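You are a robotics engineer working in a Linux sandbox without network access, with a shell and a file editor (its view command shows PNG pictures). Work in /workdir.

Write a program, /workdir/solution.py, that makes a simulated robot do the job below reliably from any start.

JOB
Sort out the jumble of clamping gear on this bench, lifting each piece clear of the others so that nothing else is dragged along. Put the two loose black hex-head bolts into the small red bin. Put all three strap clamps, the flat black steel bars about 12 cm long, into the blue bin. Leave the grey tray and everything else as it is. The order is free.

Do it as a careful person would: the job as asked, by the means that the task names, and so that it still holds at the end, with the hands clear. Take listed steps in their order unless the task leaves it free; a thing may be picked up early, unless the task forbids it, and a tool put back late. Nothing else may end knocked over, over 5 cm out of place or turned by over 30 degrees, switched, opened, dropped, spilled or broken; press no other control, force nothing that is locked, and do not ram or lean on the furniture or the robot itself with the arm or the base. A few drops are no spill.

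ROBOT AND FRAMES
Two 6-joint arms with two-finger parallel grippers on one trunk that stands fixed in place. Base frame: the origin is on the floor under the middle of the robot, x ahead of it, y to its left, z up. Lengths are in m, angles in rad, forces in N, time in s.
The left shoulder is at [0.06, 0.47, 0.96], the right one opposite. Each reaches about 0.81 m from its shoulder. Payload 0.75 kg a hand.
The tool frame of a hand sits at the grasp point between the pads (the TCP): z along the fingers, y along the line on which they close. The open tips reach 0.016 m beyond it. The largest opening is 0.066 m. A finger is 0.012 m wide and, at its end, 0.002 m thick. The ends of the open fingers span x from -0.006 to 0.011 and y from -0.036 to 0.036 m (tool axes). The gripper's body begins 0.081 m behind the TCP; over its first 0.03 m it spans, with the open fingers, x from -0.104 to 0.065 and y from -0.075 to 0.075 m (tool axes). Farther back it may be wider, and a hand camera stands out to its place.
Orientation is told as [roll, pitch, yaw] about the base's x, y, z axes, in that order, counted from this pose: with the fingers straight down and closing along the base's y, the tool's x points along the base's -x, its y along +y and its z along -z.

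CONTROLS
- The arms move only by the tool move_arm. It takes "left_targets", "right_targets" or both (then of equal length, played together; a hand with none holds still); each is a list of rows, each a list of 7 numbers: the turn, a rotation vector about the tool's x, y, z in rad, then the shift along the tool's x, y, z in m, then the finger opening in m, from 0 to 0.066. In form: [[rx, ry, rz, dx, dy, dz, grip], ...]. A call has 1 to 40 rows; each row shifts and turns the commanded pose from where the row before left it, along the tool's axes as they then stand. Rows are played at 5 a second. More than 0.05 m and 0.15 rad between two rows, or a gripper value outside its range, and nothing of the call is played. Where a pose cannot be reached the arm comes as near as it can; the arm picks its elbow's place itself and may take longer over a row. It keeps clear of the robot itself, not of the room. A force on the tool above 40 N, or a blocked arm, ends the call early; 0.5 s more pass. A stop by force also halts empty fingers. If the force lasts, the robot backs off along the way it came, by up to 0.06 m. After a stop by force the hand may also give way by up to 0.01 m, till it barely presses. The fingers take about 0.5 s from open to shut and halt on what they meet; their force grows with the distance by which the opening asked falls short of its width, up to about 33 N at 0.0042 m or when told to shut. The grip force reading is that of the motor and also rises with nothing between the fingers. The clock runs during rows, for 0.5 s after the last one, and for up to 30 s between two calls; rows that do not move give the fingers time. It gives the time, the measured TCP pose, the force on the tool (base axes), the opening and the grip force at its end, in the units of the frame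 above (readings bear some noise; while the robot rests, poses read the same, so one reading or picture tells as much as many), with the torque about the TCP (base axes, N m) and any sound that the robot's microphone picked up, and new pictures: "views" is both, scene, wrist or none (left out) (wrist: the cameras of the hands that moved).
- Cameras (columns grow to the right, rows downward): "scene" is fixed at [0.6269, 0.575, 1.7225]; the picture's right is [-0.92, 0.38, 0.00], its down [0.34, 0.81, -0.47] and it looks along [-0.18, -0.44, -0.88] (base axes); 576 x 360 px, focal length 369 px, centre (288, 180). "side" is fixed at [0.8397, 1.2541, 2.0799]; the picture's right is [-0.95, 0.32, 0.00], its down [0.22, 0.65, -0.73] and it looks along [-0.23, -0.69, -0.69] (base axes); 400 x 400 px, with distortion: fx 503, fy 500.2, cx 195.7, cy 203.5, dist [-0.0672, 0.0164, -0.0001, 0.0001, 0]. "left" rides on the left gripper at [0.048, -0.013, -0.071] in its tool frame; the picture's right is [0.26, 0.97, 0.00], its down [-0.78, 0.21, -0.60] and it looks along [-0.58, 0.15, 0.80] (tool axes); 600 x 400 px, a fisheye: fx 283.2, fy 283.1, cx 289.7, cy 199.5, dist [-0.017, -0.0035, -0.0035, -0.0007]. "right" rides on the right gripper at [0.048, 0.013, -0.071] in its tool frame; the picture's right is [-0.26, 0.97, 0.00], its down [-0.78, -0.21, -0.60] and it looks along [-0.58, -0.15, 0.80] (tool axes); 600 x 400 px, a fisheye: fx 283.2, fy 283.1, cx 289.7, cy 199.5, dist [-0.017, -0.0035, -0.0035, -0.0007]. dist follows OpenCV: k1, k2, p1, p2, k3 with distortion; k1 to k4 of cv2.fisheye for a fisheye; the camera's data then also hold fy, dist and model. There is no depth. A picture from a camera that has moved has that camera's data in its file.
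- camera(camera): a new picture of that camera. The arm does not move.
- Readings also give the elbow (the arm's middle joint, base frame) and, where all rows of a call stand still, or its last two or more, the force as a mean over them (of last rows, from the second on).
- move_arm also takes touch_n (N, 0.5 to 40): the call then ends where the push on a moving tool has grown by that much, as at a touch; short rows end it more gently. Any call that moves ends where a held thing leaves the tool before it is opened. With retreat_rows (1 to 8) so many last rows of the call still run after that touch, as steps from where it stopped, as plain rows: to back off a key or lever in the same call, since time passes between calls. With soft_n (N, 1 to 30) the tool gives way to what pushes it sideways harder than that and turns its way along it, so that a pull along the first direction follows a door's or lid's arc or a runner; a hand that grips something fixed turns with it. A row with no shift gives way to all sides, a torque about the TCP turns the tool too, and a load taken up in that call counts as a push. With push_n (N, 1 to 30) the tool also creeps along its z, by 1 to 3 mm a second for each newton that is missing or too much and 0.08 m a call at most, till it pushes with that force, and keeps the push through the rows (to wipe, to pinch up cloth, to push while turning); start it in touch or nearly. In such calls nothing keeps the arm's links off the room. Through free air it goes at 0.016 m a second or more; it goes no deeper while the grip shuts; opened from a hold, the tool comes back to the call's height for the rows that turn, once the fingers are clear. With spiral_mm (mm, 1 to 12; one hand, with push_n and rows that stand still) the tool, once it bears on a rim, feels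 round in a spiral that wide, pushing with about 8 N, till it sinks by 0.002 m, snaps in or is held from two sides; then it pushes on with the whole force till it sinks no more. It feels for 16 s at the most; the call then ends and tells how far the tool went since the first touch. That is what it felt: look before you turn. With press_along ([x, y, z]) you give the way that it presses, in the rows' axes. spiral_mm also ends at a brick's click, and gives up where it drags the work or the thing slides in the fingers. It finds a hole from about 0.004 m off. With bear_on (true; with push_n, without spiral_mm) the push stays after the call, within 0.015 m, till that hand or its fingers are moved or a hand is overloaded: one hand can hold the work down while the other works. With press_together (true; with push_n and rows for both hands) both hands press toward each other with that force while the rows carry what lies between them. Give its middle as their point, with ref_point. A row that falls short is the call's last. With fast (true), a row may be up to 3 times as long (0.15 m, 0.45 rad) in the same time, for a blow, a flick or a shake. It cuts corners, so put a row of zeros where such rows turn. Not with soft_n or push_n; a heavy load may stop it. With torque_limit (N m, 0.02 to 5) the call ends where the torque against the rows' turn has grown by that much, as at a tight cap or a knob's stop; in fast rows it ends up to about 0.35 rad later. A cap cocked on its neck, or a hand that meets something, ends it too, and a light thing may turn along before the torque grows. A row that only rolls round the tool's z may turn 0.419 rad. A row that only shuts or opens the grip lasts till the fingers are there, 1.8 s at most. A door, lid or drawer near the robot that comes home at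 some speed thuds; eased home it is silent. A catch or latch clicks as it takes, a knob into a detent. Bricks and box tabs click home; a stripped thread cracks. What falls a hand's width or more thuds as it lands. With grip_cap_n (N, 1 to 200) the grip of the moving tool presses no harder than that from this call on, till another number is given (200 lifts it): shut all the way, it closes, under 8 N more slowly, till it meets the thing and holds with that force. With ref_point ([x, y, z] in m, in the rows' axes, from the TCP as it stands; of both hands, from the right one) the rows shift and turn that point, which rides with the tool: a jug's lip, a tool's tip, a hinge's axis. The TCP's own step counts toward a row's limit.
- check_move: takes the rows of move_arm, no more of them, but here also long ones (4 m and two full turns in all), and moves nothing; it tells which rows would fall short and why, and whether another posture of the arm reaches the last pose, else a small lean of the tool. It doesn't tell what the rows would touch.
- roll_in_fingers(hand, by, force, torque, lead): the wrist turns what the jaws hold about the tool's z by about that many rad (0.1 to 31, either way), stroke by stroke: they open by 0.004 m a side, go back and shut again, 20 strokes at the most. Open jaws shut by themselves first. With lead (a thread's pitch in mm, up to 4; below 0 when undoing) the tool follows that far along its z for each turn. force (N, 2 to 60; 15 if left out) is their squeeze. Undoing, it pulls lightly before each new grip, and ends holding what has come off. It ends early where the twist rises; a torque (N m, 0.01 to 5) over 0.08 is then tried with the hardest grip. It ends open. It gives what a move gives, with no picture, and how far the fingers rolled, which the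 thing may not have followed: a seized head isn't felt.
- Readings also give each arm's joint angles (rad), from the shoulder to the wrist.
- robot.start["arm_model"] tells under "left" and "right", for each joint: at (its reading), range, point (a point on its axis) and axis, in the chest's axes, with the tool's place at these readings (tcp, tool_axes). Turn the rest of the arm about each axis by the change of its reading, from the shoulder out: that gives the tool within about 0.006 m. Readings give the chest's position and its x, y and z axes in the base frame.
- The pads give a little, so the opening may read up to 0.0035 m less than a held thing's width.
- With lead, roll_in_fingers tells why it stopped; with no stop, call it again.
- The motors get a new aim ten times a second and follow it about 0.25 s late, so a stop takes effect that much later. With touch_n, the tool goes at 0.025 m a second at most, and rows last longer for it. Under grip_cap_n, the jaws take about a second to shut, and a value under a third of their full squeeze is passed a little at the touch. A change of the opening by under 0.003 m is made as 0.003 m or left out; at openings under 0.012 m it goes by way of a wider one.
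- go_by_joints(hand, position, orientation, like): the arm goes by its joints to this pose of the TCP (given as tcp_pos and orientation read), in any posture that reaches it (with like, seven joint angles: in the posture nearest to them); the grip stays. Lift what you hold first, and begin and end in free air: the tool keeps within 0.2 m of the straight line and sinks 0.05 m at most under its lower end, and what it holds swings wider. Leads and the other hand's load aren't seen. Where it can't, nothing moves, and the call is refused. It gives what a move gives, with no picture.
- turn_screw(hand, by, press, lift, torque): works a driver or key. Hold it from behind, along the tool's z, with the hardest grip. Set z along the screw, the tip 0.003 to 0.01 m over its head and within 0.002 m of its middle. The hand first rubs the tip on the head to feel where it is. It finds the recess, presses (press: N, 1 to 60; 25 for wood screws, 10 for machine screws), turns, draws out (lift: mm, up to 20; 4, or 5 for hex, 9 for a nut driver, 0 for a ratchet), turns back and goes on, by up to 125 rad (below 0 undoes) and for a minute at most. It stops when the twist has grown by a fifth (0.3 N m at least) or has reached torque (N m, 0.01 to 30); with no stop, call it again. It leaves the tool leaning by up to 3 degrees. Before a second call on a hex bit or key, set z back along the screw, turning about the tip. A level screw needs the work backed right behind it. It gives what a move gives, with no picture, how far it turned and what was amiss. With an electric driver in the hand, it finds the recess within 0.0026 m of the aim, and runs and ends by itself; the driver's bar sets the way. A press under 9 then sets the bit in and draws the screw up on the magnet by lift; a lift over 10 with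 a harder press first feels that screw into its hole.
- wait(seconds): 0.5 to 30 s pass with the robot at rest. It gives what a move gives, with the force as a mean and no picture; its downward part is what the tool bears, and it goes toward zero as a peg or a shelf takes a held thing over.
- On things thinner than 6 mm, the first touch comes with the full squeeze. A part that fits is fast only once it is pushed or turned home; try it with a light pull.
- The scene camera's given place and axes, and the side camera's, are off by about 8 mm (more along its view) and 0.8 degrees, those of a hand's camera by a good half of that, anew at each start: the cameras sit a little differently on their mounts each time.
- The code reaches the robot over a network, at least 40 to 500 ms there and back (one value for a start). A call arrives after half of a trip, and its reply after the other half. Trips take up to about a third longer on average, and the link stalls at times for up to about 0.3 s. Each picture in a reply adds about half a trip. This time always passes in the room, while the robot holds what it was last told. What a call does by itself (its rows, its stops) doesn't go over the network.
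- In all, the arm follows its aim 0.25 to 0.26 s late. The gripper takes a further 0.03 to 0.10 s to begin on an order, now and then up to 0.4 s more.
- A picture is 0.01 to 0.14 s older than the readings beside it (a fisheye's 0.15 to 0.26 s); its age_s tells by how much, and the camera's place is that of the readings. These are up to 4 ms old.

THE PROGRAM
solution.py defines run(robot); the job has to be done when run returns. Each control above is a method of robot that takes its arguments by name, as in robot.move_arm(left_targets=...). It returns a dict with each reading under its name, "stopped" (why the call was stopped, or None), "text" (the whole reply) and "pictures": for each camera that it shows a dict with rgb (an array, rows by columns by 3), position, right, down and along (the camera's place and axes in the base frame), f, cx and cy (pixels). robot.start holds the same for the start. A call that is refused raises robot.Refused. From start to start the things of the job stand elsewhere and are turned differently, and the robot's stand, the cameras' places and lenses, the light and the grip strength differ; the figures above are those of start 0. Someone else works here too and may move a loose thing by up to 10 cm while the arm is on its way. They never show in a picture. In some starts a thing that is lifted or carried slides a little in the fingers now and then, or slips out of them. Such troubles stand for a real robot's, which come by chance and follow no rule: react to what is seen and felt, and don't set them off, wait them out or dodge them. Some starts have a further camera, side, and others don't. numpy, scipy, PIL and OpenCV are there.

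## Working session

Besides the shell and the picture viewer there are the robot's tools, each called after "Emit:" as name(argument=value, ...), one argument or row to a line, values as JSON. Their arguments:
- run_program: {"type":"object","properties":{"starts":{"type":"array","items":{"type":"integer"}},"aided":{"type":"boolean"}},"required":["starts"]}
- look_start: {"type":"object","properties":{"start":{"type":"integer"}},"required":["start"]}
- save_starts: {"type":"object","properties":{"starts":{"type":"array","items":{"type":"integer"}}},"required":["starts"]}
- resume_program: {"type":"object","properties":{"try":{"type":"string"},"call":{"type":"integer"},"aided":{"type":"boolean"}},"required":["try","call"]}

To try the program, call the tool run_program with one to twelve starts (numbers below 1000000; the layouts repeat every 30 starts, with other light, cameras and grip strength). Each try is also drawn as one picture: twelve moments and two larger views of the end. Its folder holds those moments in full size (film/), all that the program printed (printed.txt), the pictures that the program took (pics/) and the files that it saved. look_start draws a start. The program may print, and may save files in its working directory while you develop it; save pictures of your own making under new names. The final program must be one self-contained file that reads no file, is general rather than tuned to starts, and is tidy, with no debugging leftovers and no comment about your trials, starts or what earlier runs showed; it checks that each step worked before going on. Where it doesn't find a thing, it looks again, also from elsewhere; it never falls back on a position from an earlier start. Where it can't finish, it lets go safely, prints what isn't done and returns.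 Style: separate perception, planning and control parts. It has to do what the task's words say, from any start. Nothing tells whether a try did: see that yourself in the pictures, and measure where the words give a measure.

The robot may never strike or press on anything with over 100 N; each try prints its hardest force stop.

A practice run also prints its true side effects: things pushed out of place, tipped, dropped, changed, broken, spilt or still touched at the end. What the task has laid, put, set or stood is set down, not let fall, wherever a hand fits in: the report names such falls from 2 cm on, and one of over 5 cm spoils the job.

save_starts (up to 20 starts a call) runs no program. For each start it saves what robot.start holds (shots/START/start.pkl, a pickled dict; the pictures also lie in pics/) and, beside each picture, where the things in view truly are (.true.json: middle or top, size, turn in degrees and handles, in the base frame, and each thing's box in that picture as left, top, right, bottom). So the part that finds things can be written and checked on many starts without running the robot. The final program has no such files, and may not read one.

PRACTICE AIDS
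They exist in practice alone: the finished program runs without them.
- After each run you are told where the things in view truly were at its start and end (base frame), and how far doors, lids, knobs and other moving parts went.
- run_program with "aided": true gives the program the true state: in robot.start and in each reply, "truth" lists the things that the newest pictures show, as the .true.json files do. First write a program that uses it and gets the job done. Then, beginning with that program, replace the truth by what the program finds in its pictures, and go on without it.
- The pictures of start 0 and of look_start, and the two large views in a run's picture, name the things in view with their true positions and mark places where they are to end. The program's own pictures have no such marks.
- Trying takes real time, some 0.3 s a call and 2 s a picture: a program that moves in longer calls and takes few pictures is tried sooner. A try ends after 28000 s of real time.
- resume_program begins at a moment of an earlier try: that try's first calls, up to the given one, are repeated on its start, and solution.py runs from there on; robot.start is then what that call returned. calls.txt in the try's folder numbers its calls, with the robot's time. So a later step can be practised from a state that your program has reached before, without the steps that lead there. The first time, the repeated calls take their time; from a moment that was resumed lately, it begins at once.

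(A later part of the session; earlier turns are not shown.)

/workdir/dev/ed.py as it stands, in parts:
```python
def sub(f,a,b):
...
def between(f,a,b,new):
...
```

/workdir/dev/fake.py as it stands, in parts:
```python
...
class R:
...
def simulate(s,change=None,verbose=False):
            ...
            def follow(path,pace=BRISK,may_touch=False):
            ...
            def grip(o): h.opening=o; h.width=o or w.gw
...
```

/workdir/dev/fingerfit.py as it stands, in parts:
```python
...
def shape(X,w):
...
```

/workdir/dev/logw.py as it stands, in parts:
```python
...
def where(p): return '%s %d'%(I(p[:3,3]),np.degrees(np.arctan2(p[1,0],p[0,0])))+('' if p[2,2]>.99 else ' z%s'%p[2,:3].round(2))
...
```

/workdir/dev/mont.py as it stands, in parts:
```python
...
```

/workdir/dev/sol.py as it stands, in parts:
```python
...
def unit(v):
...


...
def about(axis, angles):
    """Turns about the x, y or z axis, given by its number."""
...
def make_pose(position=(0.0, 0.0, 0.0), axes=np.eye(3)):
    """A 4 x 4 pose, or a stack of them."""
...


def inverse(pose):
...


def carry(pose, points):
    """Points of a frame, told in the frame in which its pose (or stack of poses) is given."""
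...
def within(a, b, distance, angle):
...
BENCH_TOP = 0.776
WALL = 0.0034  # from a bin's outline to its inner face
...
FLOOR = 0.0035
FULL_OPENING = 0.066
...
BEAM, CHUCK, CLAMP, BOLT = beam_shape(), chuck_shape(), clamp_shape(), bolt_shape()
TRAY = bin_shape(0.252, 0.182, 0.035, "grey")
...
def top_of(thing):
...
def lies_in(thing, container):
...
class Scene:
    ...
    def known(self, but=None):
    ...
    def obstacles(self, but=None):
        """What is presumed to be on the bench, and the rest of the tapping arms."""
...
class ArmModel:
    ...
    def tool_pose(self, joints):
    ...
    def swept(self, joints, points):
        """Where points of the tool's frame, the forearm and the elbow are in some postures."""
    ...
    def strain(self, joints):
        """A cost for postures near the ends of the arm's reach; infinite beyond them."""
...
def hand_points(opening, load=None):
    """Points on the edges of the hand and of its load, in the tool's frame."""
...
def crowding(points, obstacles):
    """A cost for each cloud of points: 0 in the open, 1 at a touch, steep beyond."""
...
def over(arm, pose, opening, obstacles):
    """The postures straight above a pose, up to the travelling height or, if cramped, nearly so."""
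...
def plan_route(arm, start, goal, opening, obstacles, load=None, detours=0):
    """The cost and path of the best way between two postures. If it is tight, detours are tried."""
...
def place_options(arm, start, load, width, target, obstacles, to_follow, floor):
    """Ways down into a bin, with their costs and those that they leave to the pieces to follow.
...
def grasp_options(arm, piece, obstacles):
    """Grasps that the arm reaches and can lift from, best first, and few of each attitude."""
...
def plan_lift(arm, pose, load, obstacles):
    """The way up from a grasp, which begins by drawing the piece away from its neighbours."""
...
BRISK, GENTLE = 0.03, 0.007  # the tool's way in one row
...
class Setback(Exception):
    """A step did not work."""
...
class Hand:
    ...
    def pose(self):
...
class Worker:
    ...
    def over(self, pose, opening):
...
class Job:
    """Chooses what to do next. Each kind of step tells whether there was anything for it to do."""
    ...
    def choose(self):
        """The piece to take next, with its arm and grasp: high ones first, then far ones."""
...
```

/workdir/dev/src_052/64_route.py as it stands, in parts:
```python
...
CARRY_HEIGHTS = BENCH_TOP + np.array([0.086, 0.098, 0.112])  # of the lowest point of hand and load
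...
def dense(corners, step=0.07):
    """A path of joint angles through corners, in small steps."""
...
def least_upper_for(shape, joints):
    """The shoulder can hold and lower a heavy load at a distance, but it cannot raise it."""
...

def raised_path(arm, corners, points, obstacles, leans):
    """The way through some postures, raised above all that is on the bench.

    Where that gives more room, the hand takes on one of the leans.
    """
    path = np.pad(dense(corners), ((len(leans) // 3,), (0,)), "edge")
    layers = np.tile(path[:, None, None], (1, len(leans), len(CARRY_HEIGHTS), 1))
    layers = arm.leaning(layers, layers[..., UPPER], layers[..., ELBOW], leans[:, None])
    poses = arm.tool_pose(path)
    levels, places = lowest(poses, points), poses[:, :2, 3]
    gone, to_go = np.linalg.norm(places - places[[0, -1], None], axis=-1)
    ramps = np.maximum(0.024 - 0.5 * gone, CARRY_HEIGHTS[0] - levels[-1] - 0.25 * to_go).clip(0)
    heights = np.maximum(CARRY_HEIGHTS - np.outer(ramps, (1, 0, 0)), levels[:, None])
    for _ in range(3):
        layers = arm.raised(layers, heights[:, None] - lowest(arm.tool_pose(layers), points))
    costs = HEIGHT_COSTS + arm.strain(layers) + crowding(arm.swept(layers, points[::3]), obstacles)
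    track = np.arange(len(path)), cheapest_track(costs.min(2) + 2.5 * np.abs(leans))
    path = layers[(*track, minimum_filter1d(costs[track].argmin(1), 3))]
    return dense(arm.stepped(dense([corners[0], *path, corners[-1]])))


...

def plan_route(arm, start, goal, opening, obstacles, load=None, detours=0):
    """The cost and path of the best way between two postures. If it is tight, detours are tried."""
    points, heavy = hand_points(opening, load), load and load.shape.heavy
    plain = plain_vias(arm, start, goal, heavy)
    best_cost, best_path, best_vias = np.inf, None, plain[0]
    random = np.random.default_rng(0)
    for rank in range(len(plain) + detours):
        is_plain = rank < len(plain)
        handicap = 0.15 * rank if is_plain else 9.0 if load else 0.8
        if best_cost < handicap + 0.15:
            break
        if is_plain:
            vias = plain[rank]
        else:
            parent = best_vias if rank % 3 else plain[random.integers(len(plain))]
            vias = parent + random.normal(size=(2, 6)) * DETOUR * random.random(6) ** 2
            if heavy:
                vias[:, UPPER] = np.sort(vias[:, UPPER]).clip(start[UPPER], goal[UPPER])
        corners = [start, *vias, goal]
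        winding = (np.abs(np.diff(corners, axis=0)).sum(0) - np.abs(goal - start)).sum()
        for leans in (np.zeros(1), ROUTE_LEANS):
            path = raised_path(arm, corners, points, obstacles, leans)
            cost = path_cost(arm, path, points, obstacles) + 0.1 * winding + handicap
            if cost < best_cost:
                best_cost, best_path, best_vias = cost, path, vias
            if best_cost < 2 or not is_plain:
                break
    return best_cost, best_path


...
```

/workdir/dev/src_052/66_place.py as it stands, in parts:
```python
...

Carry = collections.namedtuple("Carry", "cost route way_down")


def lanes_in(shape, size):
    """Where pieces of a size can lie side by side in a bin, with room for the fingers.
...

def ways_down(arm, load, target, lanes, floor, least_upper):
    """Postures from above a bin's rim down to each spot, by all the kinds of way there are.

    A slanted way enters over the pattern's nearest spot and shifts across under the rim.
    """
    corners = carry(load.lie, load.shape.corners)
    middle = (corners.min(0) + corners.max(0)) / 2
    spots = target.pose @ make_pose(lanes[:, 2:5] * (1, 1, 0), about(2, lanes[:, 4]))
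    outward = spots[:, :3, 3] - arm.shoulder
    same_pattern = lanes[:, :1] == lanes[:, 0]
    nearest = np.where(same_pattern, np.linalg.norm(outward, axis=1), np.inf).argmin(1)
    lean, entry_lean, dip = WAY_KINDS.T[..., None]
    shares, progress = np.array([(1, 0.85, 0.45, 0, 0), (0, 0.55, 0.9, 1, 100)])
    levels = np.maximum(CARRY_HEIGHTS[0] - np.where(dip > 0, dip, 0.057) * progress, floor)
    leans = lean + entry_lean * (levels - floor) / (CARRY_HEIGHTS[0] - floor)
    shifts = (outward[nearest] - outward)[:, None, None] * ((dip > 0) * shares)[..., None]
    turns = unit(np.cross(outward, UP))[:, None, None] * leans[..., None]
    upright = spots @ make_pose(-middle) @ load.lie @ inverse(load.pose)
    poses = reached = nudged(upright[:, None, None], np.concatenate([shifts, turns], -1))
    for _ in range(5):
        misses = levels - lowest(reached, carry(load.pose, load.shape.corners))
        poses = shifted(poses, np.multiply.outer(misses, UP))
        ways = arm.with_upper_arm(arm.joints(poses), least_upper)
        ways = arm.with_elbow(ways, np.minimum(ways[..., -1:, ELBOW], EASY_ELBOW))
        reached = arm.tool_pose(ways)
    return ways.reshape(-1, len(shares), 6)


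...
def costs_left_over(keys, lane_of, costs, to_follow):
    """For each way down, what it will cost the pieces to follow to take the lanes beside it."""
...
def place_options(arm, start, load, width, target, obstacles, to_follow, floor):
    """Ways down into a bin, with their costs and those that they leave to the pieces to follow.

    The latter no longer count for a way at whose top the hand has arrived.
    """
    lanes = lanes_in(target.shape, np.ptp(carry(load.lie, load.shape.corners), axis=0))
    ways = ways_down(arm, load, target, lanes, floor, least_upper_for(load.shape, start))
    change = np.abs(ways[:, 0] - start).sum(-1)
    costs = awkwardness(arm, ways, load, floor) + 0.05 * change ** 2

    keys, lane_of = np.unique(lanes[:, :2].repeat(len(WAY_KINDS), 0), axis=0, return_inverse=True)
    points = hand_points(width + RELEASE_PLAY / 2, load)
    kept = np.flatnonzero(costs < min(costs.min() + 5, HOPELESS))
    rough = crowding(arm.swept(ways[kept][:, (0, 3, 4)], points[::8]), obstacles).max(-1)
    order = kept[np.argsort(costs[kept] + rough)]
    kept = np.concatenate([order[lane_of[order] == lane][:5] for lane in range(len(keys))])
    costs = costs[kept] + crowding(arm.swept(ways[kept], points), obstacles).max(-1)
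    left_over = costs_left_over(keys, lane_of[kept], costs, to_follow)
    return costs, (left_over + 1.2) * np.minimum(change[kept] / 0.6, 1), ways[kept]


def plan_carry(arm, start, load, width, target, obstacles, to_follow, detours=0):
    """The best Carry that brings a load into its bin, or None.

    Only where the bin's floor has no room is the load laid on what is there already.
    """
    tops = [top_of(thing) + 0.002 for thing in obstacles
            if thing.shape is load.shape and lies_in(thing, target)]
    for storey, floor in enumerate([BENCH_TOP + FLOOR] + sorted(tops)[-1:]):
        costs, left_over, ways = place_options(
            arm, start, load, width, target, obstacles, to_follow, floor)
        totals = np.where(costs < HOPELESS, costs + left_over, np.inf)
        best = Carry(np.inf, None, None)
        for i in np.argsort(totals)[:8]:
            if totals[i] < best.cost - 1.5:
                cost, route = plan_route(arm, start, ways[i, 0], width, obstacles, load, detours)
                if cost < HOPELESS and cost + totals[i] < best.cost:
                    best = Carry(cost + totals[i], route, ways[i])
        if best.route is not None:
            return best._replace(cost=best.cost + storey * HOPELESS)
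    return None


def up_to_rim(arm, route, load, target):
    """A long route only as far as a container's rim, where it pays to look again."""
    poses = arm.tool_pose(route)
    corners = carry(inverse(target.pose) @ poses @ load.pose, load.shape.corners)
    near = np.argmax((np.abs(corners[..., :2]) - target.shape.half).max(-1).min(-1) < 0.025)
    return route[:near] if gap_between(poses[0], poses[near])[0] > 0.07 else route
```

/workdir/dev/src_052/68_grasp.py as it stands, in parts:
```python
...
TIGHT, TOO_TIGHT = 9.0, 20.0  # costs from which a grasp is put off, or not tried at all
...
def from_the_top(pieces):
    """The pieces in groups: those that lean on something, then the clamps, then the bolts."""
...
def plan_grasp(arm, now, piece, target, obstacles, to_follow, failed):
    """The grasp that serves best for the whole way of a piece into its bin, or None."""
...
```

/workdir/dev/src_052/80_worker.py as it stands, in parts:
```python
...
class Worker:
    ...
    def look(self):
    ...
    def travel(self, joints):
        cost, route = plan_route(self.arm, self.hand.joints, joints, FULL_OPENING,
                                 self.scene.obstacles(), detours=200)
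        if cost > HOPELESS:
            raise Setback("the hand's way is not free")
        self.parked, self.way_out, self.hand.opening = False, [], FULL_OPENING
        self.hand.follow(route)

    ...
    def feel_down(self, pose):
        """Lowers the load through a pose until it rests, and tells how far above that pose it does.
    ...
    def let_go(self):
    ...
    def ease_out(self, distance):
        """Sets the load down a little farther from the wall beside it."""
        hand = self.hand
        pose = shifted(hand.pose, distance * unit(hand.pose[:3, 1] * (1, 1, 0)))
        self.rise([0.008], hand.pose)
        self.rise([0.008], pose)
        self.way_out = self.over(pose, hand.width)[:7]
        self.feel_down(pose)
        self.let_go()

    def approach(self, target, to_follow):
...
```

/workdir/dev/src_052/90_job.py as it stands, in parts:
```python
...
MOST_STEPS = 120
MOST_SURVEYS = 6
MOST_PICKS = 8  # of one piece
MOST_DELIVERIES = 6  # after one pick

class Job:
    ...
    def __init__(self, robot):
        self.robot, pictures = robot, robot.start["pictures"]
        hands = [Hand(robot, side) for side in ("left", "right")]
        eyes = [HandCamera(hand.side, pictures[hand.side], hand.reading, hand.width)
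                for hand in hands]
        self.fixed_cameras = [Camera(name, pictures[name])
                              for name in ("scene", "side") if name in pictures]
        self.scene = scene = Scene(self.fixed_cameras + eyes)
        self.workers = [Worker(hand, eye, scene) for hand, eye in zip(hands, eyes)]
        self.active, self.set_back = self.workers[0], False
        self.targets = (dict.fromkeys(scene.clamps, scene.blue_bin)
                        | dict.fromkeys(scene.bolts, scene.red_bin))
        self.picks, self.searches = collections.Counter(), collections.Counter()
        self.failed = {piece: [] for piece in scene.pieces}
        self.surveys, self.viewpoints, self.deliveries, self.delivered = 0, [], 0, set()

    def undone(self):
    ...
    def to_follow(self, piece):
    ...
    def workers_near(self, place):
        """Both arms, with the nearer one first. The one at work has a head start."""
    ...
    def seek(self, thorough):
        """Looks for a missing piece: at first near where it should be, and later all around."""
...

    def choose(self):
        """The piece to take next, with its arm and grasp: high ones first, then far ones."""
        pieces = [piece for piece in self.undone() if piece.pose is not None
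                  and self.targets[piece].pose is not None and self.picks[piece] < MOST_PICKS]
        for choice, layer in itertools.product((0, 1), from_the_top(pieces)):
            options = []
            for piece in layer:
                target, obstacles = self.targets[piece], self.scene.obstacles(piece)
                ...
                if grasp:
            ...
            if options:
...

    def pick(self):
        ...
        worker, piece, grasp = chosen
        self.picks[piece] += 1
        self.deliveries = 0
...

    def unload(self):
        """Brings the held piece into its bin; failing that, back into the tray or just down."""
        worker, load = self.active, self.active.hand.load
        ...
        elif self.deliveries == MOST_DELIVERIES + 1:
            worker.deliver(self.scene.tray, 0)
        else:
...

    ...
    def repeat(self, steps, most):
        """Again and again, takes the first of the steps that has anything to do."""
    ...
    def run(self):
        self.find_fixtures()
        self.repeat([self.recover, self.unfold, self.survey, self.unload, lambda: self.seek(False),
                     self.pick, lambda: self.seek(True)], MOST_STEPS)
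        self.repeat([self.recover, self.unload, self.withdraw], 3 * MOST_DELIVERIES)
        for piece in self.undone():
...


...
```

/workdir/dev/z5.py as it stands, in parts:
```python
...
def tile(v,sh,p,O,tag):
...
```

View /tmp/a.png

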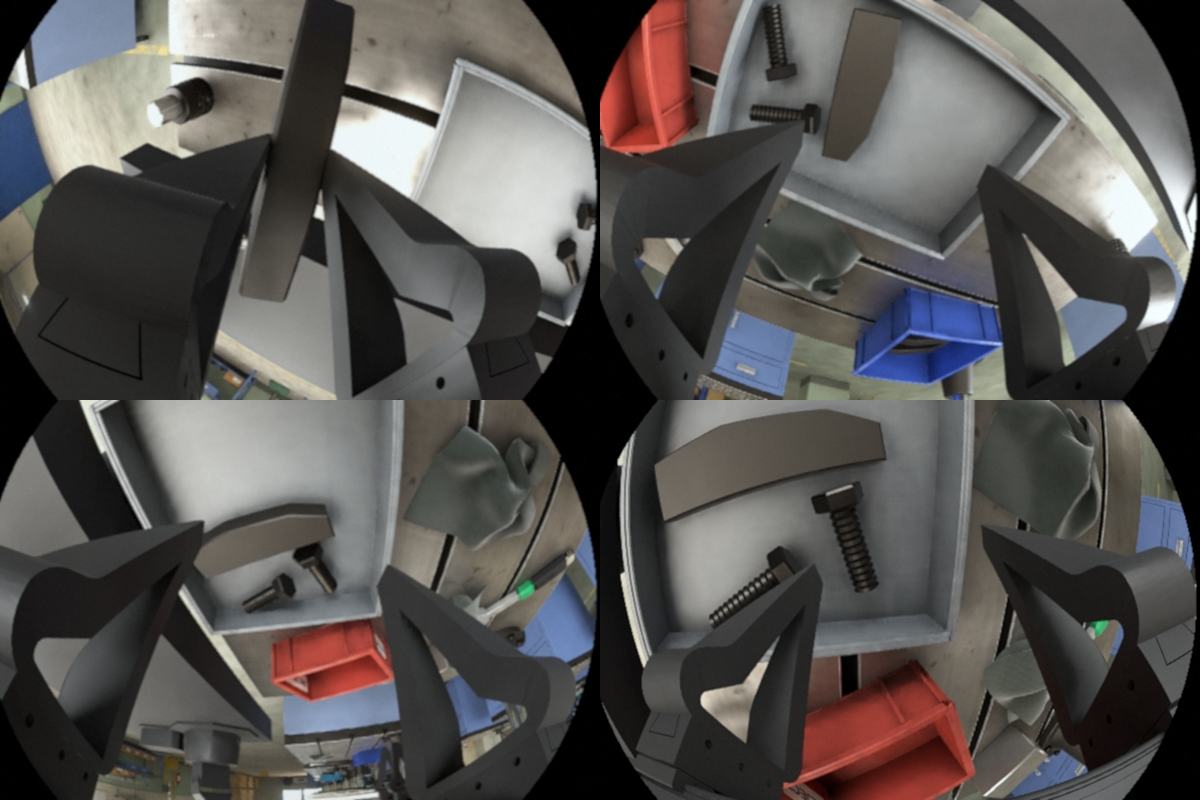

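```bash
cd /workdir/dev; export OMP_NUM_THREADS=1; mkdir -p two; cat > z17.py <<'P'
"""z17.py layouts: cache the harness state after two clamps are in the bin -> two/N.pkl"""
import fake
from fake import *
class Done(BaseException): pass
def hook(job,w,rng,info):
    sc=job.scene
    if sum(lies_in(c,sc.blue_bin) for c in sc.clamps)==2 and not w.hand.load:
        pickle.dump(dict(things=[(t.name,t.pose) for t in sc.known()],joints=[x.hand.joints for x in job.workers],active=job.workers.index(job.active)),open('two/%d.pkl'%s,'wb')); raise Done
fake.LOOK=hook
for s in map(int,sys.argv[1:]):
    try: simulate(s)
    except Done: pass
P
(seq 0 29 | xargs -n1 -P2 python3 z17.py) > /tmp/z17.log 2>&1; ls two | wc -l; cat /tmp/z17.log | tail
```

```text
30
```

```bash
cd /workdir/dev; export OMP_NUM_THREADS=1; cat > z18.py <<'P'
"""z18.py layouts: can a last clamp that lies flat in the tray be planned for? (6 yaws, both faces at random)"""
from tools import *
import time
def setup(s):
    class R:
        class Refused(Exception): pass
        start=start(s)
    job=Job(R()); sc=job.scene; S=pickle.load(open('two/%d.pkl'%s,'rb')); T=list(S['things'])
    for t in sc.fixtures+sc.pieces:
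        e=next(e for e in T if e[0]==t.name); T=[x for x in T if x is not e]; t.pose=e[1]
    for w,q in zip(job.workers,S['joints']): w.hand.joints=q
    job.active=job.workers[S['active']]
    for b in sc.bolts: b.pose=None
    c=next(c for c in sc.clamps if not lies_in(c,sc.blue_bin)); return job,sc,c
def lay(sc,c,yaw,rng):
    for _ in range(300):
        p=make_pose(sc.tray.pose[:3,3]+[rng.uniform(-.05,.05),rng.uniform(-.06,.08),0],about(2,yaw))@CLAMP.lies[rng.integers(1,3)]
        if (np.abs(carry(inverse(sc.tray.pose)@p,CLAMP.corners)[:,:2])<TRAY.half-WALL-.006).all(): break
    c.pose=p
if __name__=='__main__':
  for s in map(int,sys.argv[1:]):
    job,sc,c=setup(s); rng=np.random.default_rng(s); out=[]; t0=time.time()
    for yaw in np.arange(4)*np.pi/4+np.pi*rng.integers(2,size=4):
        lay(sc,c,yaw,rng); r=job.choose()
        out.append('%d:%s'%(np.degrees(yaw),'-' if r is None else '%s%.0f'%(r[0].hand.side[0],r[2].cost)))
    print(s,*out,'%.0fs'%(time.time()-t0),flush=True)
P
time (seq 0 29 | xargs -n1 -P2 python3 z18.py 2>&1 | sort -n)
```

```text
Still running in the background as job /tmp/bash_jobs.1000/559fd07a9a6c (pid 6806).
```

```bash
cd /tmp/bash_jobs.1000/559fd07a9a6c; for i in $(seq 100); do [ -f rc ] && break; sleep 5; done; cat stdout stderr rc; ps aux | grep z18 | head -4
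```

```text
0 180:l3 225:l3 270:l5 135:l3 82s
1 0:l2 225:l2 270:l2 315:l2 47s
2 180:l3 45:l5 90:l2 135:l2 116s
3 180:l2 45:l2 90:l2 135:l2 95s
4 180:l2 225:l2 270:l3 315:l3 32s
5 180:- 225:- 90:- 315:l8 81s
6 0:l4 225:l3 270:l2 135:l5 82s
7 180:l1 225:- 270:l2 315:l2 98s
8 180:l5 45:- 90:l5 315:l4 9s
9 0:l2 225:l3 270:l2 135:l3 47s
10 180:l1 225:l5 90:l2 135:l3 96s
11 0:l4 45:l2 270:l3 135:l3 95s
12 180:l2 45:l2 270:l2 315:l1 100s
13 180:l2 225:l2 270:l2 315:l2 106s
14 0:l3 225:l2 270:l4 135:l3 131s
15 180:l2 225:l2 270:l2 315:l2 113s
16 180:l2 225:l2 270:l1 135:l3 34s
17 180:l3 225:l2 90:l2 135:l6 156s
18 180:l5 45:- 90:l4 315:l4 26s
19 180:l2 45:l6 90:l4 315:l3 64s
20 180:l3 45:- 90:l4 135:l3 109s
21 0:l2 225:- 90:l3 315:l3 70s
22 180:l3 45:l2 270:l2 135:l2 249s
23 0:l4 225:l9 90:l3 315:l2 50s
24 0:l2 45:l2 270:l1 135:l2 141s
25 180:l4 45:- 270:l5 135:l4 35s
26 180:l3 45:l4 270:l4 135:l3 150s
27 0:l4 225:l2 90:l3 135:l2 105s
28 180:l2 225:l2 90:l4 315:l2 136s
29 180:l6 45:- 270:l5 315:l4 33s

real	23m21.853s
user	42m35.358s
sys	1m31.268s
0
agent     6949  0.0  0.0   4320  2664 ?        S    19:21   0:00 grep z18
```

```bash
cd /workdir/dev; export OMP_NUM_THREADS=1; cat > z19.py <<'P'
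from z18 import *
import sol
s=int(sys.argv[1]); job,sc,c=setup(s); rng=np.random.default_rng(s)
for k,yaw in enumerate(np.arange(4)*np.pi/4+np.pi*rng.integers(2,size=4)):
    lay(sc,c,yaw,rng)
    if str(k) not in sys.argv[2]: continue
    print(s,'yaw',np.degrees(yaw),I(c.pose[:3,3]),'bin',I(sc.blue_bin.pose[:3,3])); O=sc.obstacles(c)
    for w in job.workers:
        G=list(grasp_options(w.arm,c,O)); print(' ',w.hand.side,len(G),[round(g.cost,1) for g in G[:8]])
        if w.hand.side=='right': continue
        for g in G[:30:5]:
            pose=c.pose@g.pose; above=over(w.arm,pose,g.opening,O)[-1]; lifted=plan_lift(w.arm,pose,g.load,O)[-1]
            t=crowding(w.arm.swept(above,hand_points(FULL_OPENING)),O)+w.arm.strain(above); r=[]
            for floor in (BENCH_TOP+FLOOR,max(top_of(t) for t in O if t.shape is CLAMP)+.002):
                costs,lo,ways=place_options(w.arm,lifted,g.load,g.width,sc.blue_bin,O,0,floor)
                if len(costs):
                    i=costs.argmin(); r.append('%.0f %s route %.0f'%(costs[i],crowding(w.arm.swept(ways[i],hand_points(g.width+.005,g.load)),O).round(0),plan_route(w.arm,lifted,ways[i,0],g.width,O,g.load)[0]))
            print('    cost %.1f depth %d load z %d tight %.1f'%(g.cost,I(g.depth),I(g.load.pose[2,3]),t),lifted.round(2),r)
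P
(python3 z19.py 5 012 > /tmp/o1 2>&1 &  (python3 z19.py 7 1; python3 z19.py 8 1;python3 z19.py 20 1) > /tmp/o2 2>&1; wait); cat /tmp/o1 /tmp/o2
```

```text
5 yaw 180.0 [307  20 788] bin [598 275 776]
  left 90 [np.float64(1.3), np.float64(1.4), np.float64(1.7), np.float64(1.7), np.float64(1.7), np.float64(1.7), np.float64(1.8), np.float64(1.8)]
    cost 1.3 depth 17 load z 9 tight 0.0 [-1.16  0.9   1.05  0.21  1.25  1.92] ['225 [222. 206. 222. 197.  76.] route 324', '229 [227. 139. 143. 143. 143.] route 335']
    cost 1.7 depth 17 load z 9 tight 0.0 [-1.18  0.83  1.18  0.29  1.09  1.83] ['120 [117.  70.  25.  47.  74.] route 228', '125 [123.  51.  28.  28.  28.] route 230']
    cost 2.2 depth 17 load z 9 tight 0.0 [-1.25  0.94  1.03  0.47  1.31  1.79] ['166 [163. 106. 106. 108.  93.] route 326', '175 [173.  91.  91.  91.  91.] route 301']
    cost 2.2 depth 17 load z 9 tight 0.0 [-1.08  0.95  0.94 -0.    1.36  2.07] ['244 [186. 241. 215. 208.  83.] route 300', '279 [277. 274. 259. 259. 259.] route 402']
    cost 2.6 depth 17 load z 9 tight 0.4 [-1.08  0.86  1.08  0.04  1.17 -1.1 ] ['208 [207. 180. 172. 203.  83.] route 333', '207 [205. 179. 172. 181. 181.] route 334']
    cost 2.9 depth 10 load z 16 tight 0.0 [-0.99  0.86  1.09 -0.24  1.2   2.24] ['210 [207. 178. 178. 183.  54.] route 325', '209 [207. 179. 177. 183. 167.] route 325']
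  right 90 [np.float64(1.3), np.float64(1.4), np.float64(1.7), np.float64(1.7), np.float64(1.8), np.float64(1.8), np.float64(1.8), np.float64(1.8)]
5 yaw 225.0 [293  37 788] bin [598 275 776]
  left 90 [np.float64(1.3), np.float64(1.4), np.float64(1.5), np.float64(1.7), np.float64(1.7), np.float64(1.7), np.float64(1.7), np.float64(1.7)]
    cost 1.3 depth 17 load z 9 tight 0.0 [-1.17  0.94  0.99  0.21  1.42  1.15] ['202 [100. 150. 199. 193.  69.] route 140', '272 [270. 205. 168. 168. 168.] route 354']
    cost 1.7 depth 17 load z 9 tight 0.0 [-1.19  0.88  1.09  0.26  1.29  1.09] ['209 [207. 150. 142. 140. 104.] route 283', '209 [207. 150. 150. 150. 150.] route 283']
    cost 1.8 depth 17 load z 9 tight 0.0 [-1.13  0.9   1.03  0.11  1.37  1.21] ['255 [200. 253. 226. 219.  77.] route 297', '261 [260. 243. 242. 242. 242.] route 367']
    cost 2.1 depth 10 load z 16 tight 0.0 [-0.95  0.74  1.33 -0.34  1.03 -1.56] ['36 [36.  1.  2.  8. 23.] route 38', '36 [35.  1.  1.  1.  1.] route 37']
    cost 2.2 depth 17 load z 9 tight 0.0 [-1.08  0.81  1.18  0.04  1.18 -1.88] ['164 [163. 104.  76.  84. 127.] route 260', '164 [163. 117. 150. 150. 150.] route 260']
    cost 2.3 depth 7 load z 19 tight 0.0 [-1.2   0.79  1.21  0.32  1.19 -2.11] ['143 [141.  81.  23.  12.  57.] route 236', '143 [141.  80.  63.  63.  63.] route 236']
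  right 60 [np.float64(1.3), np.float64(1.4), np.float64(1.7), np.float64(1.7), np.float64(1.7), np.float64(1.7), np.float64(1.8), np.float64(1.8)]
5 yaw 90.0 [260 -13 788] bin [598 275 776]
  left 72 [np.float64(1.3), np.float64(1.3), np.float64(1.3), np.float64(1.3), np.float64(1.4), np.float64(1.4), np.float64(1.4), np.float64(1.4)]
    cost 1.3 depth 10 load z 16 tight 0.0 [-1.09  0.88  1.06 -0.22  1.21 -2.61] ['215 [179. 177. 201. 211.  91.] route 236', '222 [221. 167. 147. 147. 147.] route 296']
    cost 1.4 depth 10 load z 16 tight 0.0 [-1.17  0.96  0.88  0.    1.39 -2.74] ['282 [277. 281. 246. 217.  91.] route 385', '286 [284. 284. 285. 285. 285.] route 379']
    cost 1.5 depth 10 load z 16 tight 0.0 [-1.13  0.84  1.11 -0.1   1.14 -2.67] ['185 [185. 124.  96. 114.  91.] route 273', '185 [185. 129. 173. 173. 173.] route 273']
    cost 1.6 depth 10 load z 16 tight 0.0 [-1.19  1.04  0.74  0.04  1.53 -2.76] ['276 [203. 271. 255. 238. 119.] route 374', '288 [283. 286. 287. 287. 287.] route 386']
    cost 1.6 depth 7 load z 19 tight 0.0 [-1.11  0.94  0.91 -0.16  1.34  0.48] ['282 [281. 281. 267. 253. 137.] route 376', '280 [277. 277. 277. 277. 277.] route 381']
    cost 1.7 depth 7 load z 19 tight 0.0 [-1.09  0.89  1.03 -0.22  1.22  0.52] ['242 [224. 172. 237. 238. 131.] route 349', '246 [245. 197. 177. 177. 177.] route 315']
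  right 81 [np.float64(1.3), np.float64(1.3), np.float64(1.3), np.float64(1.3), np.float64(1.3), np.float64(1.4), np.float64(1.4), np.float64(1.4)]
7 yaw 225.0 [416 -64 788] bin [601 279 776]
  left 42 [np.float64(4.9), np.float64(5.4), np.float64(5.4), np.float64(5.4), np.float64(5.5), np.float64(5.7), np.float64(5.7), np.float64(5.8)]
    cost 4.9 depth 10 load z 16 tight 1.6 [-0.88  1.27  0.34 -0.32  1.31 -1.58] ['16 [ 0.  0.  0.  0. 14.] route 4', '3 [0. 0. 0. 0. 0.] route 64']
    cost 5.7 depth 7 load z 18 tight 1.7 [-0.85  1.28  0.34 -0.44  1.32  1.61] ['18 [ 0.  0.  1.  2. 16.] route 38', '3 [0. 0. 0. 0. 0.] route 68']
    cost 6.0 depth 7 load z 23 tight 1.1 [-0.86  1.26  0.35 -0.32  1.32  1.57] ['15 [ 0.  0.  1.  2. 15.] route 51', '3 [0. 0. 0. 0. 0.] route 99']
    cost 6.5 depth 10 load z 22 tight 0.7 [-0.82  1.28  0.34 -0.45  1.33 -1.49] ['16 [ 0.  0.  3.  7. 14.] route 26', '3 [0. 0. 0. 0. 0.] route 54']
    cost 7.1 depth 7 load z 18 tight 1.6 [-0.82  1.3   0.32 -0.55  1.36  1.66] ['18 [ 1.  3.  2.  6. 16.] route 46', '3 [0. 0. 0. 0. 0.] route 53']
    cost 8.1 depth 7 load z 10 tight 1.8 [-0.84  1.31  0.31 -0.55  1.33  1.65] ['16 [ 1.  6.  3.  3. 13.] route 57', '4 [0. 0. 0. 0. 0.] route 39']
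  right 60 [np.float64(2.0), np.float64(2.1), np.float64(2.2), np.float64(2.2), np.float64(2.3), np.float64(2.3), np.float64(2.3), np.float64(2.4)]
8 yaw 45.0 [ 492 -105  788] bin [707 224 776]
  left 0 []
  right 54 [np.float64(2.0), np.float64(2.1), np.float64(2.2), np.float64(2.3), np.float64(2.3), np.float64(2.4), np.float64(2.5), np.float64(2.6)]
20 yaw 45.0 [435 -60 788] bin [588 293 776]
  left 0 []
  right 60 [np.float64(2.2), np.float64(2.3), np.float64(2.3), np.float64(2.3), np.float64(2.4), np.float64(2.4), np.float64(2.5), np.float64(2.6)]
```

```bash
cd /workdir; grep -n "CARRY_HEIGHTS\|HEIGHT_COSTS\|to_follow" src/*.py | cut -c1-170; cat dev/ed.py; sed -n 1,18p src/00_head.py; grep -n "^def \|^class " src/10_geometry.py | tr '\n' ' '; grep -n "class Thing" -A14 src/*.py | cut -c1-140; cat dev/logw.py | cut -c1-200
```

```text
src/64_route.py:5:CARRY_HEIGHTS = BENCH_TOP + np.array([0.086, 0.098, 0.112])  # of the lowest point of hand and load
src/64_route.py:6:HEIGHT_COSTS = np.array([1.4, 0.4, 0.0])
src/64_route.py:71:    rise = CARRY_HEIGHTS[0] - lowest(pose, hand_points(opening))
src/64_route.py:99:    layers = np.tile(path[:, None, None], (1, len(leans), len(CARRY_HEIGHTS), 1))
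src/64_route.py:104:    ramps = np.maximum(0.024 - 0.5 * gone, CARRY_HEIGHTS[0] - levels[-1] - 0.25 * to_go).clip(0)
src/64_route.py:105:    heights = np.maximum(CARRY_HEIGHTS - np.outer(ramps, (1, 0, 0)), levels[:, None])
src/64_route.py:108:    costs = HEIGHT_COSTS + arm.strain(layers) + crowding(arm.swept(layers, points[::3]), obstacles)
src/64_route.py:212:    costs[(heights.min(1) < CARRY_HEIGHTS[1]) | (heights.max(1) > CEILING)] = np.inf
src/66_place.py:48:    levels = np.maximum(CARRY_HEIGHTS[0] - np.where(dip > 0, dip, 0.057) * progress, floor)
src/66_place.py:49:    leans = lean + entry_lean * (levels - floor) / (CARRY_HEIGHTS[0] - floor)
src/66_place.py:75:def costs_left_over(keys, lane_of, costs, to_follow):
src/66_place.py:81:        left_over[lane_of == i] = 0.5 * sum((others + [NO_LANE] * to_follow)[:to_follow])
src/66_place.py:85:def place_options(arm, start, load, width, target, obstacles, to_follow, floor):
src/66_place.py:102:    left_over = costs_left_over(keys, lane_of[kept], costs, to_follow)
src/66_place.py:106:def plan_carry(arm, start, load, width, target, obstacles, to_follow, detours=0):
src/66_place.py:115:            arm, start, load, width, target, obstacles, to_follow, floor)
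src/68_grasp.py:138:def plan_grasp(arm, now, piece, target, obstacles, to_follow, failed):
src/68_grasp.py:158:        if plan := plan_carry(arm, lifted, grasp.load, grasp.width, target, obstacles, to_follow):
src/80_worker.py:145:    def approach(self, target, to_follow):
src/80_worker.py:153:                              self.scene.obstacles(), to_follow, detours=60)
src/80_worker.py:162:    def deliver(self, target, to_follow):
src/80_worker.py:164:        hand, way = self.hand, self.approach(target, to_follow)
src/90_job.py:33:    def to_follow(self, piece):
src/90_job.py:124:                                   self.to_follow(piece), self.failed[piece])
src/90_job.py:157:            worker.deliver(self.targets[load.piece], self.to_follow(load.piece))
def sub(f,a,b):
    f='/workdir/src/'+f if '/' not in f else f
    s=open(f).read(); assert s.count(a)==1,(f,a,s.count(a)); open(f,'w').write(s.replace(a,b))
def between(f,a,b,new):
    f='/workdir/src/'+f if '/' not in f else f
    s=open(f).read(); i=s.index(a); j=len(s) if b is None else s.index(b,i); open(f,'w').write(s[:i]+new+s[j:])
"""Sorts three strap clamps into the blue bin and two bolts into the red bin.

The parts, each building on those before it:
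  geometry and shapes  poses, and solid models of the things and of the hand
  perception           fits the models to the pictures' edges, and finds where the hands truly are
  planning             chooses grasps, routes and places that keep clear of everything else
  control              moves the soft arms along the planned paths
  steps and job        take, carry and set down one piece at a time, checking each step
"""
import collections
import copy
import itertools

import cv2
import numpy as np
from scipy.ndimage import minimum_filter1d
from scipy.spatial import ConvexHull
from scipy.spatial.transform import Rotation
10:def unit(v): 14:def angle_of(cosine): 18:def turn(vectors): 24:def about(axis, angles): 33:def turn_vector(matrix): 37:def make_pose(position=(0.0, 0.0, 0.0), axes=np.eye(3)): 45:def inverse(pose): 49:def carry(pose, points): 54:def lowest(poses, points): 59:def nudged(pose, twist): 65:def shifted(pose, shift): 69:def twist_between(a, b): 73:def gap_between(a, b): 79:def within(a, b, distance, angle): 83:def box(xs, ys, zs): 88:def combinations(*values): 93:def bell(values, width): 97:class Solid: 130:class Shape: src/40_estimate.py:14:class Thing:
src/40_estimate.py-15-    """Something with a pose. While that is lost, last_seen and contents tell what was known."""
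src/40_estimate.py-16-
src/40_estimate.py-17-    def __init__(self, name, shape=None, pose=None):
src/40_estimate.py-18-        self.name, self.shape, self.pose = name, shape, pose
src/40_estimate.py-19-        self.last_seen, self.contents = None, {}
src/40_estimate.py-20-
src/40_estimate.py-21-
src/40_estimate.py-22-class Estimate:
src/40_estimate.py-23-    """A Kalman filter over the poses of things and cameras, fed with edges."""
src/40_estimate.py-24-
src/40_estimate.py-25-    def __init__(self, things):
src/40_estimate.py-26-        self.slots = {thing: slice(6 * i, 6 * i + 6) for i, thing in enumerate(things)}
src/40_estimate.py-27-        self.covariance = np.zeros((6 * len(things),) * 2)
src/40_estimate.py-28-
import pickle,time,traceback
LOG=[]; CALLS=[]; OUT=open('out.txt','w'); JOB=[]
def P(*a): print(*a,file=OUT,flush=True)
I=lambda v:(np.asarray(v)*1e3).round().astype(int)
class Tap:
    def __init__(s,r): s.r=r; s.start=r.start; s.Refused=r.Refused; CALLS.append(('start',None,r.start)); s.truth=r.start.get('truth')
    def camera(s,**k): x=s.r.camera(**k); CALLS.append(('camera',k,x)); s.truth=x.get('truth'); return x
    def move_arm(s,**k): x=s.r.move_arm(**k); CALLS.append(('move',k,x)); return x
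_f=Hand.follow
def follow(s,path,pace=BRISK,may_touch=False):
    q0=s.joints
    try: m=_f(s,path,pace,may_touch)
    except Setback as e: P('  STOP',len(CALLS)-1,e,s.joints.round(2),'dq',I(path[-1]-q0)); raise
    P('   ',s.side[0],'c%d t%.0f'%(len(CALLS)-1,s.t),'q',I(s.joints[:3]),'e',I(s.joints-path[-1]),'mm',I(m),'F',s.F,'w',s.width); return m
Hand.follow=follow
_t=Hand.take_readings
def tr(s,r): _t(s,r); s.F=round(np.linalg.norm(r[s.side+'_contact_force'])); s.t=r['t']
Hand.take_readings=tr
def short(sc,t): return (t.name[:4] if t in sc.fixtures else t.name[0]+str(sc.pieces.index(t)))
def where(p): return '%s %d'%(I(p[:3,3]),np.degrees(np.arctan2(p[1,0],p[0,0])))+('' if p[2,2]>.99 else ' z%s'%p[2,:3].round(2))
_l=Worker.look
def look(s):
    h=s.hand; sc=s.scene; before=h.load and h.load.pose; t0=time.time(); prior=[t.pose for t in sc.fixtures+sc.pieces]; cov=sc.estimate.covariance.copy(); off=s.camera.offset; last=s.camera.reading
    _l(s); v=s.camera.view
    P('  look',len(LOG),'c%d'%(len(CALLS)-1),I(h.pose[:3,3]),I(s.arm.offset),' '.join('%s:%.2f'%(short(sc,t),x) for t in sc.known() for x in [sc.support(t,v)] if x<1),'%.1fs'%(time.time()-t0))
    LOG.append(dict(call=len(CALLS)-1,pose=h.pose,mount=s.camera.mount,width=h.width,reading=h.reading,side=h.side,load=h.load and (h.load.piece.name,h.load.pose),load0=before,things=[(t.name,t.pose) 
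Worker.look=look
def wrap(cls,name,show):
    f=getattr(cls,name)
    def g(s,*a,**k):
        m=show(s,*a,**k)
        if m is not None: P(name.upper(),m)
        try: return f(s,*a,**k)
        except Setback as e:
            if cls is Job: P('SETBACK',e)
            raise
    setattr(cls,name,g)
for n in ('survey','unload','seek','pick','recover','withdraw'): wrap(Job,n,lambda s,*a:None)
wrap(Scene,'lose',lambda s,t:short(s,t))
wrap(Scene,'place',lambda s,t,p:None if getattr(s,'quiet',0) else short(s,t)+' '+where(p))
wrap(Worker,'take',lambda s,p,g:'%s %s cost %.1f %s lean %s'%(short(s.scene,p),where(p.pose),g.cost,I([g.opening,g.depth,g.ease_out]),(p.pose@g.pose)[2,:2].round(2)))
wrap(Worker,'deliver',lambda s,t,n:t.name)
wrap(Worker,'face',lambda s,sp,e:I(sp.mean(0)))
_fp=Scene.follow_push
def fp(s,c,cam,u):
    p=c.pose; a=s.support(c,cam.view); r=_fp(s,c,cam,u)
    if r is not u: P('PUSHED',c.name,I((c.pose-p)[:2,3]),'%.2f -> %.2f'%(a,s.support(c,cam.view)))
    return r
Scene.follow_push=fp
_ff=Scene.find_fixtures
def ff(s):
    s.quiet=1; t0=time.time(); _ff(s); s.quiet=0; P('FIXTURES',[t.pose is not None and where(t.pose) for t in s.fixtures],'%.0fs'%(time.time()-t0))
Scene.find_fixtures=ff
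_c=Search.candidates
def cand(s,spots,*a,**k):
    f=_c(s,spots,*a,**k)
    if not getattr(JOB[0].scene,'quiet',0): P('      cand',len(s.views),'; '.join('%.2f %s'%(a,where(p)) for a,p in f[:4]))
    return f
Search.candidates=cand
_pc=plan_carry
def plan_carry(arm,start,load,*a,**k):
    r=_pc(arm,start,load,*a,**k)
    if JOB[0].active.hand.load: P('      carry',r and '%.1f to %s'%(r[0],where(arm.tool_pose(r[2][-1])@load.pose)))
    return r
def run(robot):
    t0=time.time()
    try: JOB.append(Job(Tap(robot))); (main(JOB[0]) if 'main' in globals() else JOB[0].run())
    except Exception as e: P(traceback.format_exc()); print(traceback.format_exc()[-300:])
    finally: P('END %.0fs real %.0fs cpu'%(time.time()-t0,time.process_time())); pickle.dump((LOG,CALLS),open('log.pkl','wb'))
```

```bash
cd /workdir; export OMP_NUM_THREADS=1; PYTHONPATH=dev:$PYTHONPATH python3 - <<'P'
from ed import *
# routes
sub('src/64_route.py','''def raised_path(arm, corners, points, obstacles, leans):
    """The way through some postures, raised above all that is on the bench.

    Where that gives more room, the hand takes on one of the leans.
    """
    path = np.pad(dense(corners), ((len(leans) // 3,), (0,)), "edge")
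    layers = np.tile(path[:, None, None], (1, len(leans), len(CARRY_HEIGHTS), 1))''','''def raised_path(arm, corners, points, obstacles, leans, tiers):
    """The way through some postures, raised to one of the tiers above all that is on the bench.

    Where that gives more room, the hand takes on one of the leans.
    """
    path = np.pad(dense(corners), ((len(leans) // 3,), (0,)), "edge")
    layers = np.tile(path[:, None, None], (1, len(leans), len(tiers), 1))''')
sub('src/64_route.py','CARRY_HEIGHTS[0] - levels[-1] - 0.25','tiers[0] - levels[-1] - 0.25')
sub('src/64_route.py','np.maximum(CARRY_HEIGHTS - np.outer(ramps','np.maximum(tiers - np.outer(ramps')
sub('src/64_route.py','''def plan_route(arm, start, goal, opening, obstacles, load=None, detours=0):
    """The cost and path of the best way between two postures. If it is tight, detours are tried."""
''','''def plan_route(arm, start, goal, opening, obstacles, load=None, detours=0, duck=0.0):
    """The cost and path of the best way between two postures. If it is tight, detours are tried.

    duck is how much lower than usual the hand travels.
    """
''')
sub('src/64_route.py','raised_path(arm, corners, points, obstacles, leans)\n            cost','raised_path(arm, corners, points, obstacles, leans, CARRY_HEIGHTS - duck)\n            cost')
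# places
f='src/66_place.py'
sub(f,'''Carry = collections.namedtuple("Carry", "cost route way_down")
''','''# Where a piece goes, how many are to follow it, and the arm that is to take it out again, if any.
Goal = collections.namedtuple("Goal", "container to_follow taker", defaults=(0, None))
Carry = collections.namedtuple("Carry", "cost route way_down")
''')
sub(f,'def ways_down(arm, load, target, lanes, floor, least_upper):','def ways_down(arm, load, container, lanes, top, floor, least_upper):')
sub(f,'spots = target.pose @ make_pose(lanes','spots = container.pose @ make_pose(lanes')
sub(f,'np.maximum(CARRY_HEIGHTS[0] - np.where(dip','np.maximum(top - np.where(dip')
sub(f,'(CARRY_HEIGHTS[0] - floor)','(top - floor)')
between(f,'def place_options(','    change = np.abs','''def costs_of_taking(arm, poses):
    """How hard an arm finds it to take a piece at each of the poses: far off, or crosswise."""
    outward = (poses[:, :3, 3] - arm.shoulder) * (1, 1, 0)
    alignment = np.abs((unit(outward) * poses[:, :3, 0]).sum(1))
    return 30 * np.maximum(np.linalg.norm(outward, axis=1) - 0.4, 0) + 8 * (1 - alignment)


def place_options(arm, start, load, width, goal, obstacles, top, floor):
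    """Ways down into a container, with their costs and those that they leave to later steps.

    The pieces to follow no longer count for a way at whose top the hand has arrived.
    """
    lanes = lanes_in(goal.container.shape, np.ptp(carry(load.lie, load.shape.corners), axis=0))
    least_upper = least_upper_for(load.shape, start)
    ways = ways_down(arm, load, goal.container, lanes, top, floor, least_upper)
''')
between(f,'    left_over = costs_left_over(keys','        totals = ','''    left_over = costs_left_over(keys, lane_of[kept], costs, goal.to_follow)
    left_over = (left_over + 1.2) * np.minimum(change[kept] / 0.6, 1)
    if goal.taker:
        left_over += costs_of_taking(goal.taker, arm.tool_pose(ways[kept, -1]) @ load.pose)
    return costs, left_over, ways[kept]


def plan_carry(arm, start, load, width, goal, obstacles, detours=0, duck=0.0):
    """The best Carry that brings a load to its Goal, or None.

    Only where the container's floor has no room is the load laid on what is there already.
    """
    tops = [top_of(thing) + 0.002 for thing in obstacles
            if thing.shape is load.shape and lies_in(thing, goal.container)]
    for storey, floor in enumerate([BENCH_TOP + FLOOR] + sorted(tops)[-1:]):
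        costs, left_over, ways = place_options(
            arm, start, load, width, goal, obstacles, CARRY_HEIGHTS[0] - duck, floor)
''')
sub(f,'''                cost, route = plan_route(arm, start, ways[i, 0], width, obstacles, load, detours)
''','''                cost, route = plan_route(
                    arm, start, ways[i, 0], width, obstacles, load, detours, duck)
''')
sub(f,'def up_to_rim(arm, route, load, target):','def up_to_rim(arm, route, load, container):')
sub(f,'inverse(target.pose) @ poses','inverse(container.pose) @ poses')
sub(f,'- target.shape.half)','- container.shape.half)')
# grasps
f='src/68_grasp.py'
sub(f,'''def plan_grasp(arm, now, piece, target, obstacles, to_follow, failed):
    """The grasp that serves best for the whole way of a piece into its bin, or None."""''','''def plan_grasp(arm, now, piece, goal, obstacles, failed):
    """The grasp that serves best for the whole way of a piece to its Goal, or None."""''')
sub(f,'grasp.width, target, obstacles, to_follow)','grasp.width, goal, obstacles)')
# worker
f='src/80_worker.py'
between(f,'    def approach(self','        self.let_go()\n        hand.grip(FULL_OPENING)','''    def way_to(self, goal):
        """A Carry for the load. One that has slid down may have to pass lower under the beam."""
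        hand, obstacles = self.hand, self.scene.obstacles()
        for duck in (0.0, 0.005, 0.009):
            if plan := plan_carry(self.arm, hand.joints, hand.load, hand.width, goal, obstacles,
                                  detours=60, duck=duck):
                return plan
        raise Setback(f"there is no way into the {goal.container.name}")

    def approach(self, goal):
        """Carries the load over a container, looking on the way, and gives the way down into it."""
        hand, arm, container = self.hand, self.arm, goal.container
        for _ in range(7):
            self.look()
            if container.pose is None:
                raise Setback(f"the {container.name} is not where it was seen before")
            plan = self.way_to(goal)
            if within(hand.pose, arm.tool_pose(plan.way_down[0]), 0.015, 0.15):
                return plan.way_down
            self.way_out = []
            hand.follow(up_to_rim(arm, plan.route, hand.load, container))
        raise Setback(f"the hand did not get over the {container.name}")

    def deliver(self, goal):
        """Sets the load down in a container, and looks at it."""
        hand, way = self.hand, self.approach(goal)
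        self.way_out = way[::-1]
        if (hand.follow(way[:-1], GENTLE)[2] > 0.02
                or self.feel_down(self.arm.tool_pose(way[-1])) > 0.025):
            raise Setback(f"the way down into the {goal.container.name} is blocked")
''')
# job
f='src/90_job.py'
sub(f,'''MOST_PICKS = 8  # of one piece
''','''MOST_PICKS, MOST_RELAYS = 8, 2  # of one piece
''')
sub(f,'''        self.active, self.set_back = self.workers[0], False
''','''        self.active, self.goal, self.set_back = self.workers[0], None, False
''')
sub(f,'''        self.picks, self.searches = collections.Counter(), collections.Counter()
''','''        self.picks, self.relays, self.searches = (collections.Counter() for _ in range(3))
''')
between(f,'    def choose(self):','        self.picks[piece] += 1','''    def choose(self, pieces, relaying):
        """The piece to take next, with its arm, grasp and Goal: high ones first, then far ones."""
        for choice, layer in itertools.product((1, 0) if relaying else (0, 1), from_the_top(pieces)):
            options = []
            for piece in layer:
                goal = Goal(self.targets[piece], self.to_follow(piece))
                workers = self.workers_near(goal.container.pose[:3, 3])
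                if relaying:
                    goal = Goal(self.scene.tray, taker=workers[0].arm)
                worker = workers[choice]
                grasp = plan_grasp(worker.arm, worker.hand.joints, piece, goal,
                                   self.scene.obstacles(piece), self.failed[piece])
                if grasp:
                    reach = np.linalg.norm(piece.pose[:3, 3] - worker.arm.shoulder)
                    order = (max(grasp.cost, TIGHT), bool(grasp.ease_out),
                             -reach if piece.shape.heavy else grasp.cost)
                    options.append((order, worker, piece, grasp, goal))
            if options:
                return min(options, key=lambda option: option[0])[1:]
        return None

    def pick(self, relaying):
        """Takes a piece: for its bin or, if relaying, to lay it out for the arm that reaches that."""
        pieces = [piece for piece in self.undone() if piece.pose is not None
                  and self.targets[piece].pose is not None and self.picks[piece] < MOST_PICKS
                  and self.relays[piece] + relaying <= MOST_RELAYS]
        if (relaying and self.scene.tray.pose is None) or not (chosen := self.choose(pieces, relaying)):
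            return False
        worker, piece, grasp, self.goal = chosen
        self.relays[piece] += relaying
''')
sub(f,'worker.deliver(self.targets[load.piece], self.to_follow(load.piece))','worker.deliver(self.goal)')
sub(f,'worker.deliver(self.scene.tray, 0)','worker.deliver(Goal(self.scene.tray))')
sub(f,'"""Brings the held piece into its bin; failing','"""Brings the held piece to its Goal; failing')
sub(f,'''        self.repeat([self.recover, self.unfold, self.survey, self.unload, lambda: self.seek(False),
                     self.pick, lambda: self.seek(True)], MOST_STEPS)''','''        self.repeat([self.recover, self.unfold, self.survey, self.unload,
                     lambda: self.seek(thorough=False), lambda: self.pick(relaying=False),
                     lambda: self.seek(thorough=True), lambda: self.pick(relaying=True)], MOST_STEPS)''')
P
awk 'length>100{print FILENAME": "FNR": "length}' src/*.py; sed -n 112,165p src/90_job.py
```

```text
src/90_job.py: 116: 101
src/90_job.py: 136: 102
src/90_job.py: 140: 104
src/90_job.py: 198: 101
        return False

    def choose(self, pieces, relaying):
        """The piece to take next, with its arm, grasp and Goal: high ones first, then far ones."""
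        for choice, layer in itertools.product((1, 0) if relaying else (0, 1), from_the_top(pieces)):
            options = []
            for piece in layer:
                goal = Goal(self.targets[piece], self.to_follow(piece))
                workers = self.workers_near(goal.container.pose[:3, 3])
                if relaying:
                    goal = Goal(self.scene.tray, taker=workers[0].arm)
                worker = workers[choice]
                grasp = plan_grasp(worker.arm, worker.hand.joints, piece, goal,
                                   self.scene.obstacles(piece), self.failed[piece])
                if grasp:
                    reach = np.linalg.norm(piece.pose[:3, 3] - worker.arm.shoulder)
                    order = (max(grasp.cost, TIGHT), bool(grasp.ease_out),
                             -reach if piece.shape.heavy else grasp.cost)
                    options.append((order, worker, piece, grasp, goal))
            if options:
                return min(options, key=lambda option: option[0])[1:]
        return None

    def pick(self, relaying):
        """Takes a piece: for its bin or, if relaying, to lay it out for the arm that reaches that."""
        pieces = [piece for piece in self.undone() if piece.pose is not None
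                  and self.targets[piece].pose is not None and self.picks[piece] < MOST_PICKS
                  and self.relays[piece] + relaying <= MOST_RELAYS]
        if (relaying and self.scene.tray.pose is None) or not (chosen := self.choose(pieces, relaying)):
            return False
        worker, piece, grasp, self.goal = chosen
        self.relays[piece] += relaying
        self.picks[piece] += 1
        self.deliveries = 0
        self.delivered.discard(piece)
        self.failed[piece].append(grasp)
        self.call_out(worker).take(piece, grasp)
        self.failed[piece].clear()
        if grasp.ease_out and self.picks[piece] <= MOST_PICKS // 2:
            worker.ease_out(grasp.ease_out)
        else:
            worker.lift()
        return True

    def unload(self):
        """Brings the held piece to its Goal; failing that, back into the tray or just down."""
        worker, load = self.active, self.active.hand.load
        if not load:
            return False
        self.deliveries += 1
        if self.deliveries <= MOST_DELIVERIES:
            worker.deliver(self.goal)
            self.delivered.add(load.piece)
            worker.check_on(load.piece)
```

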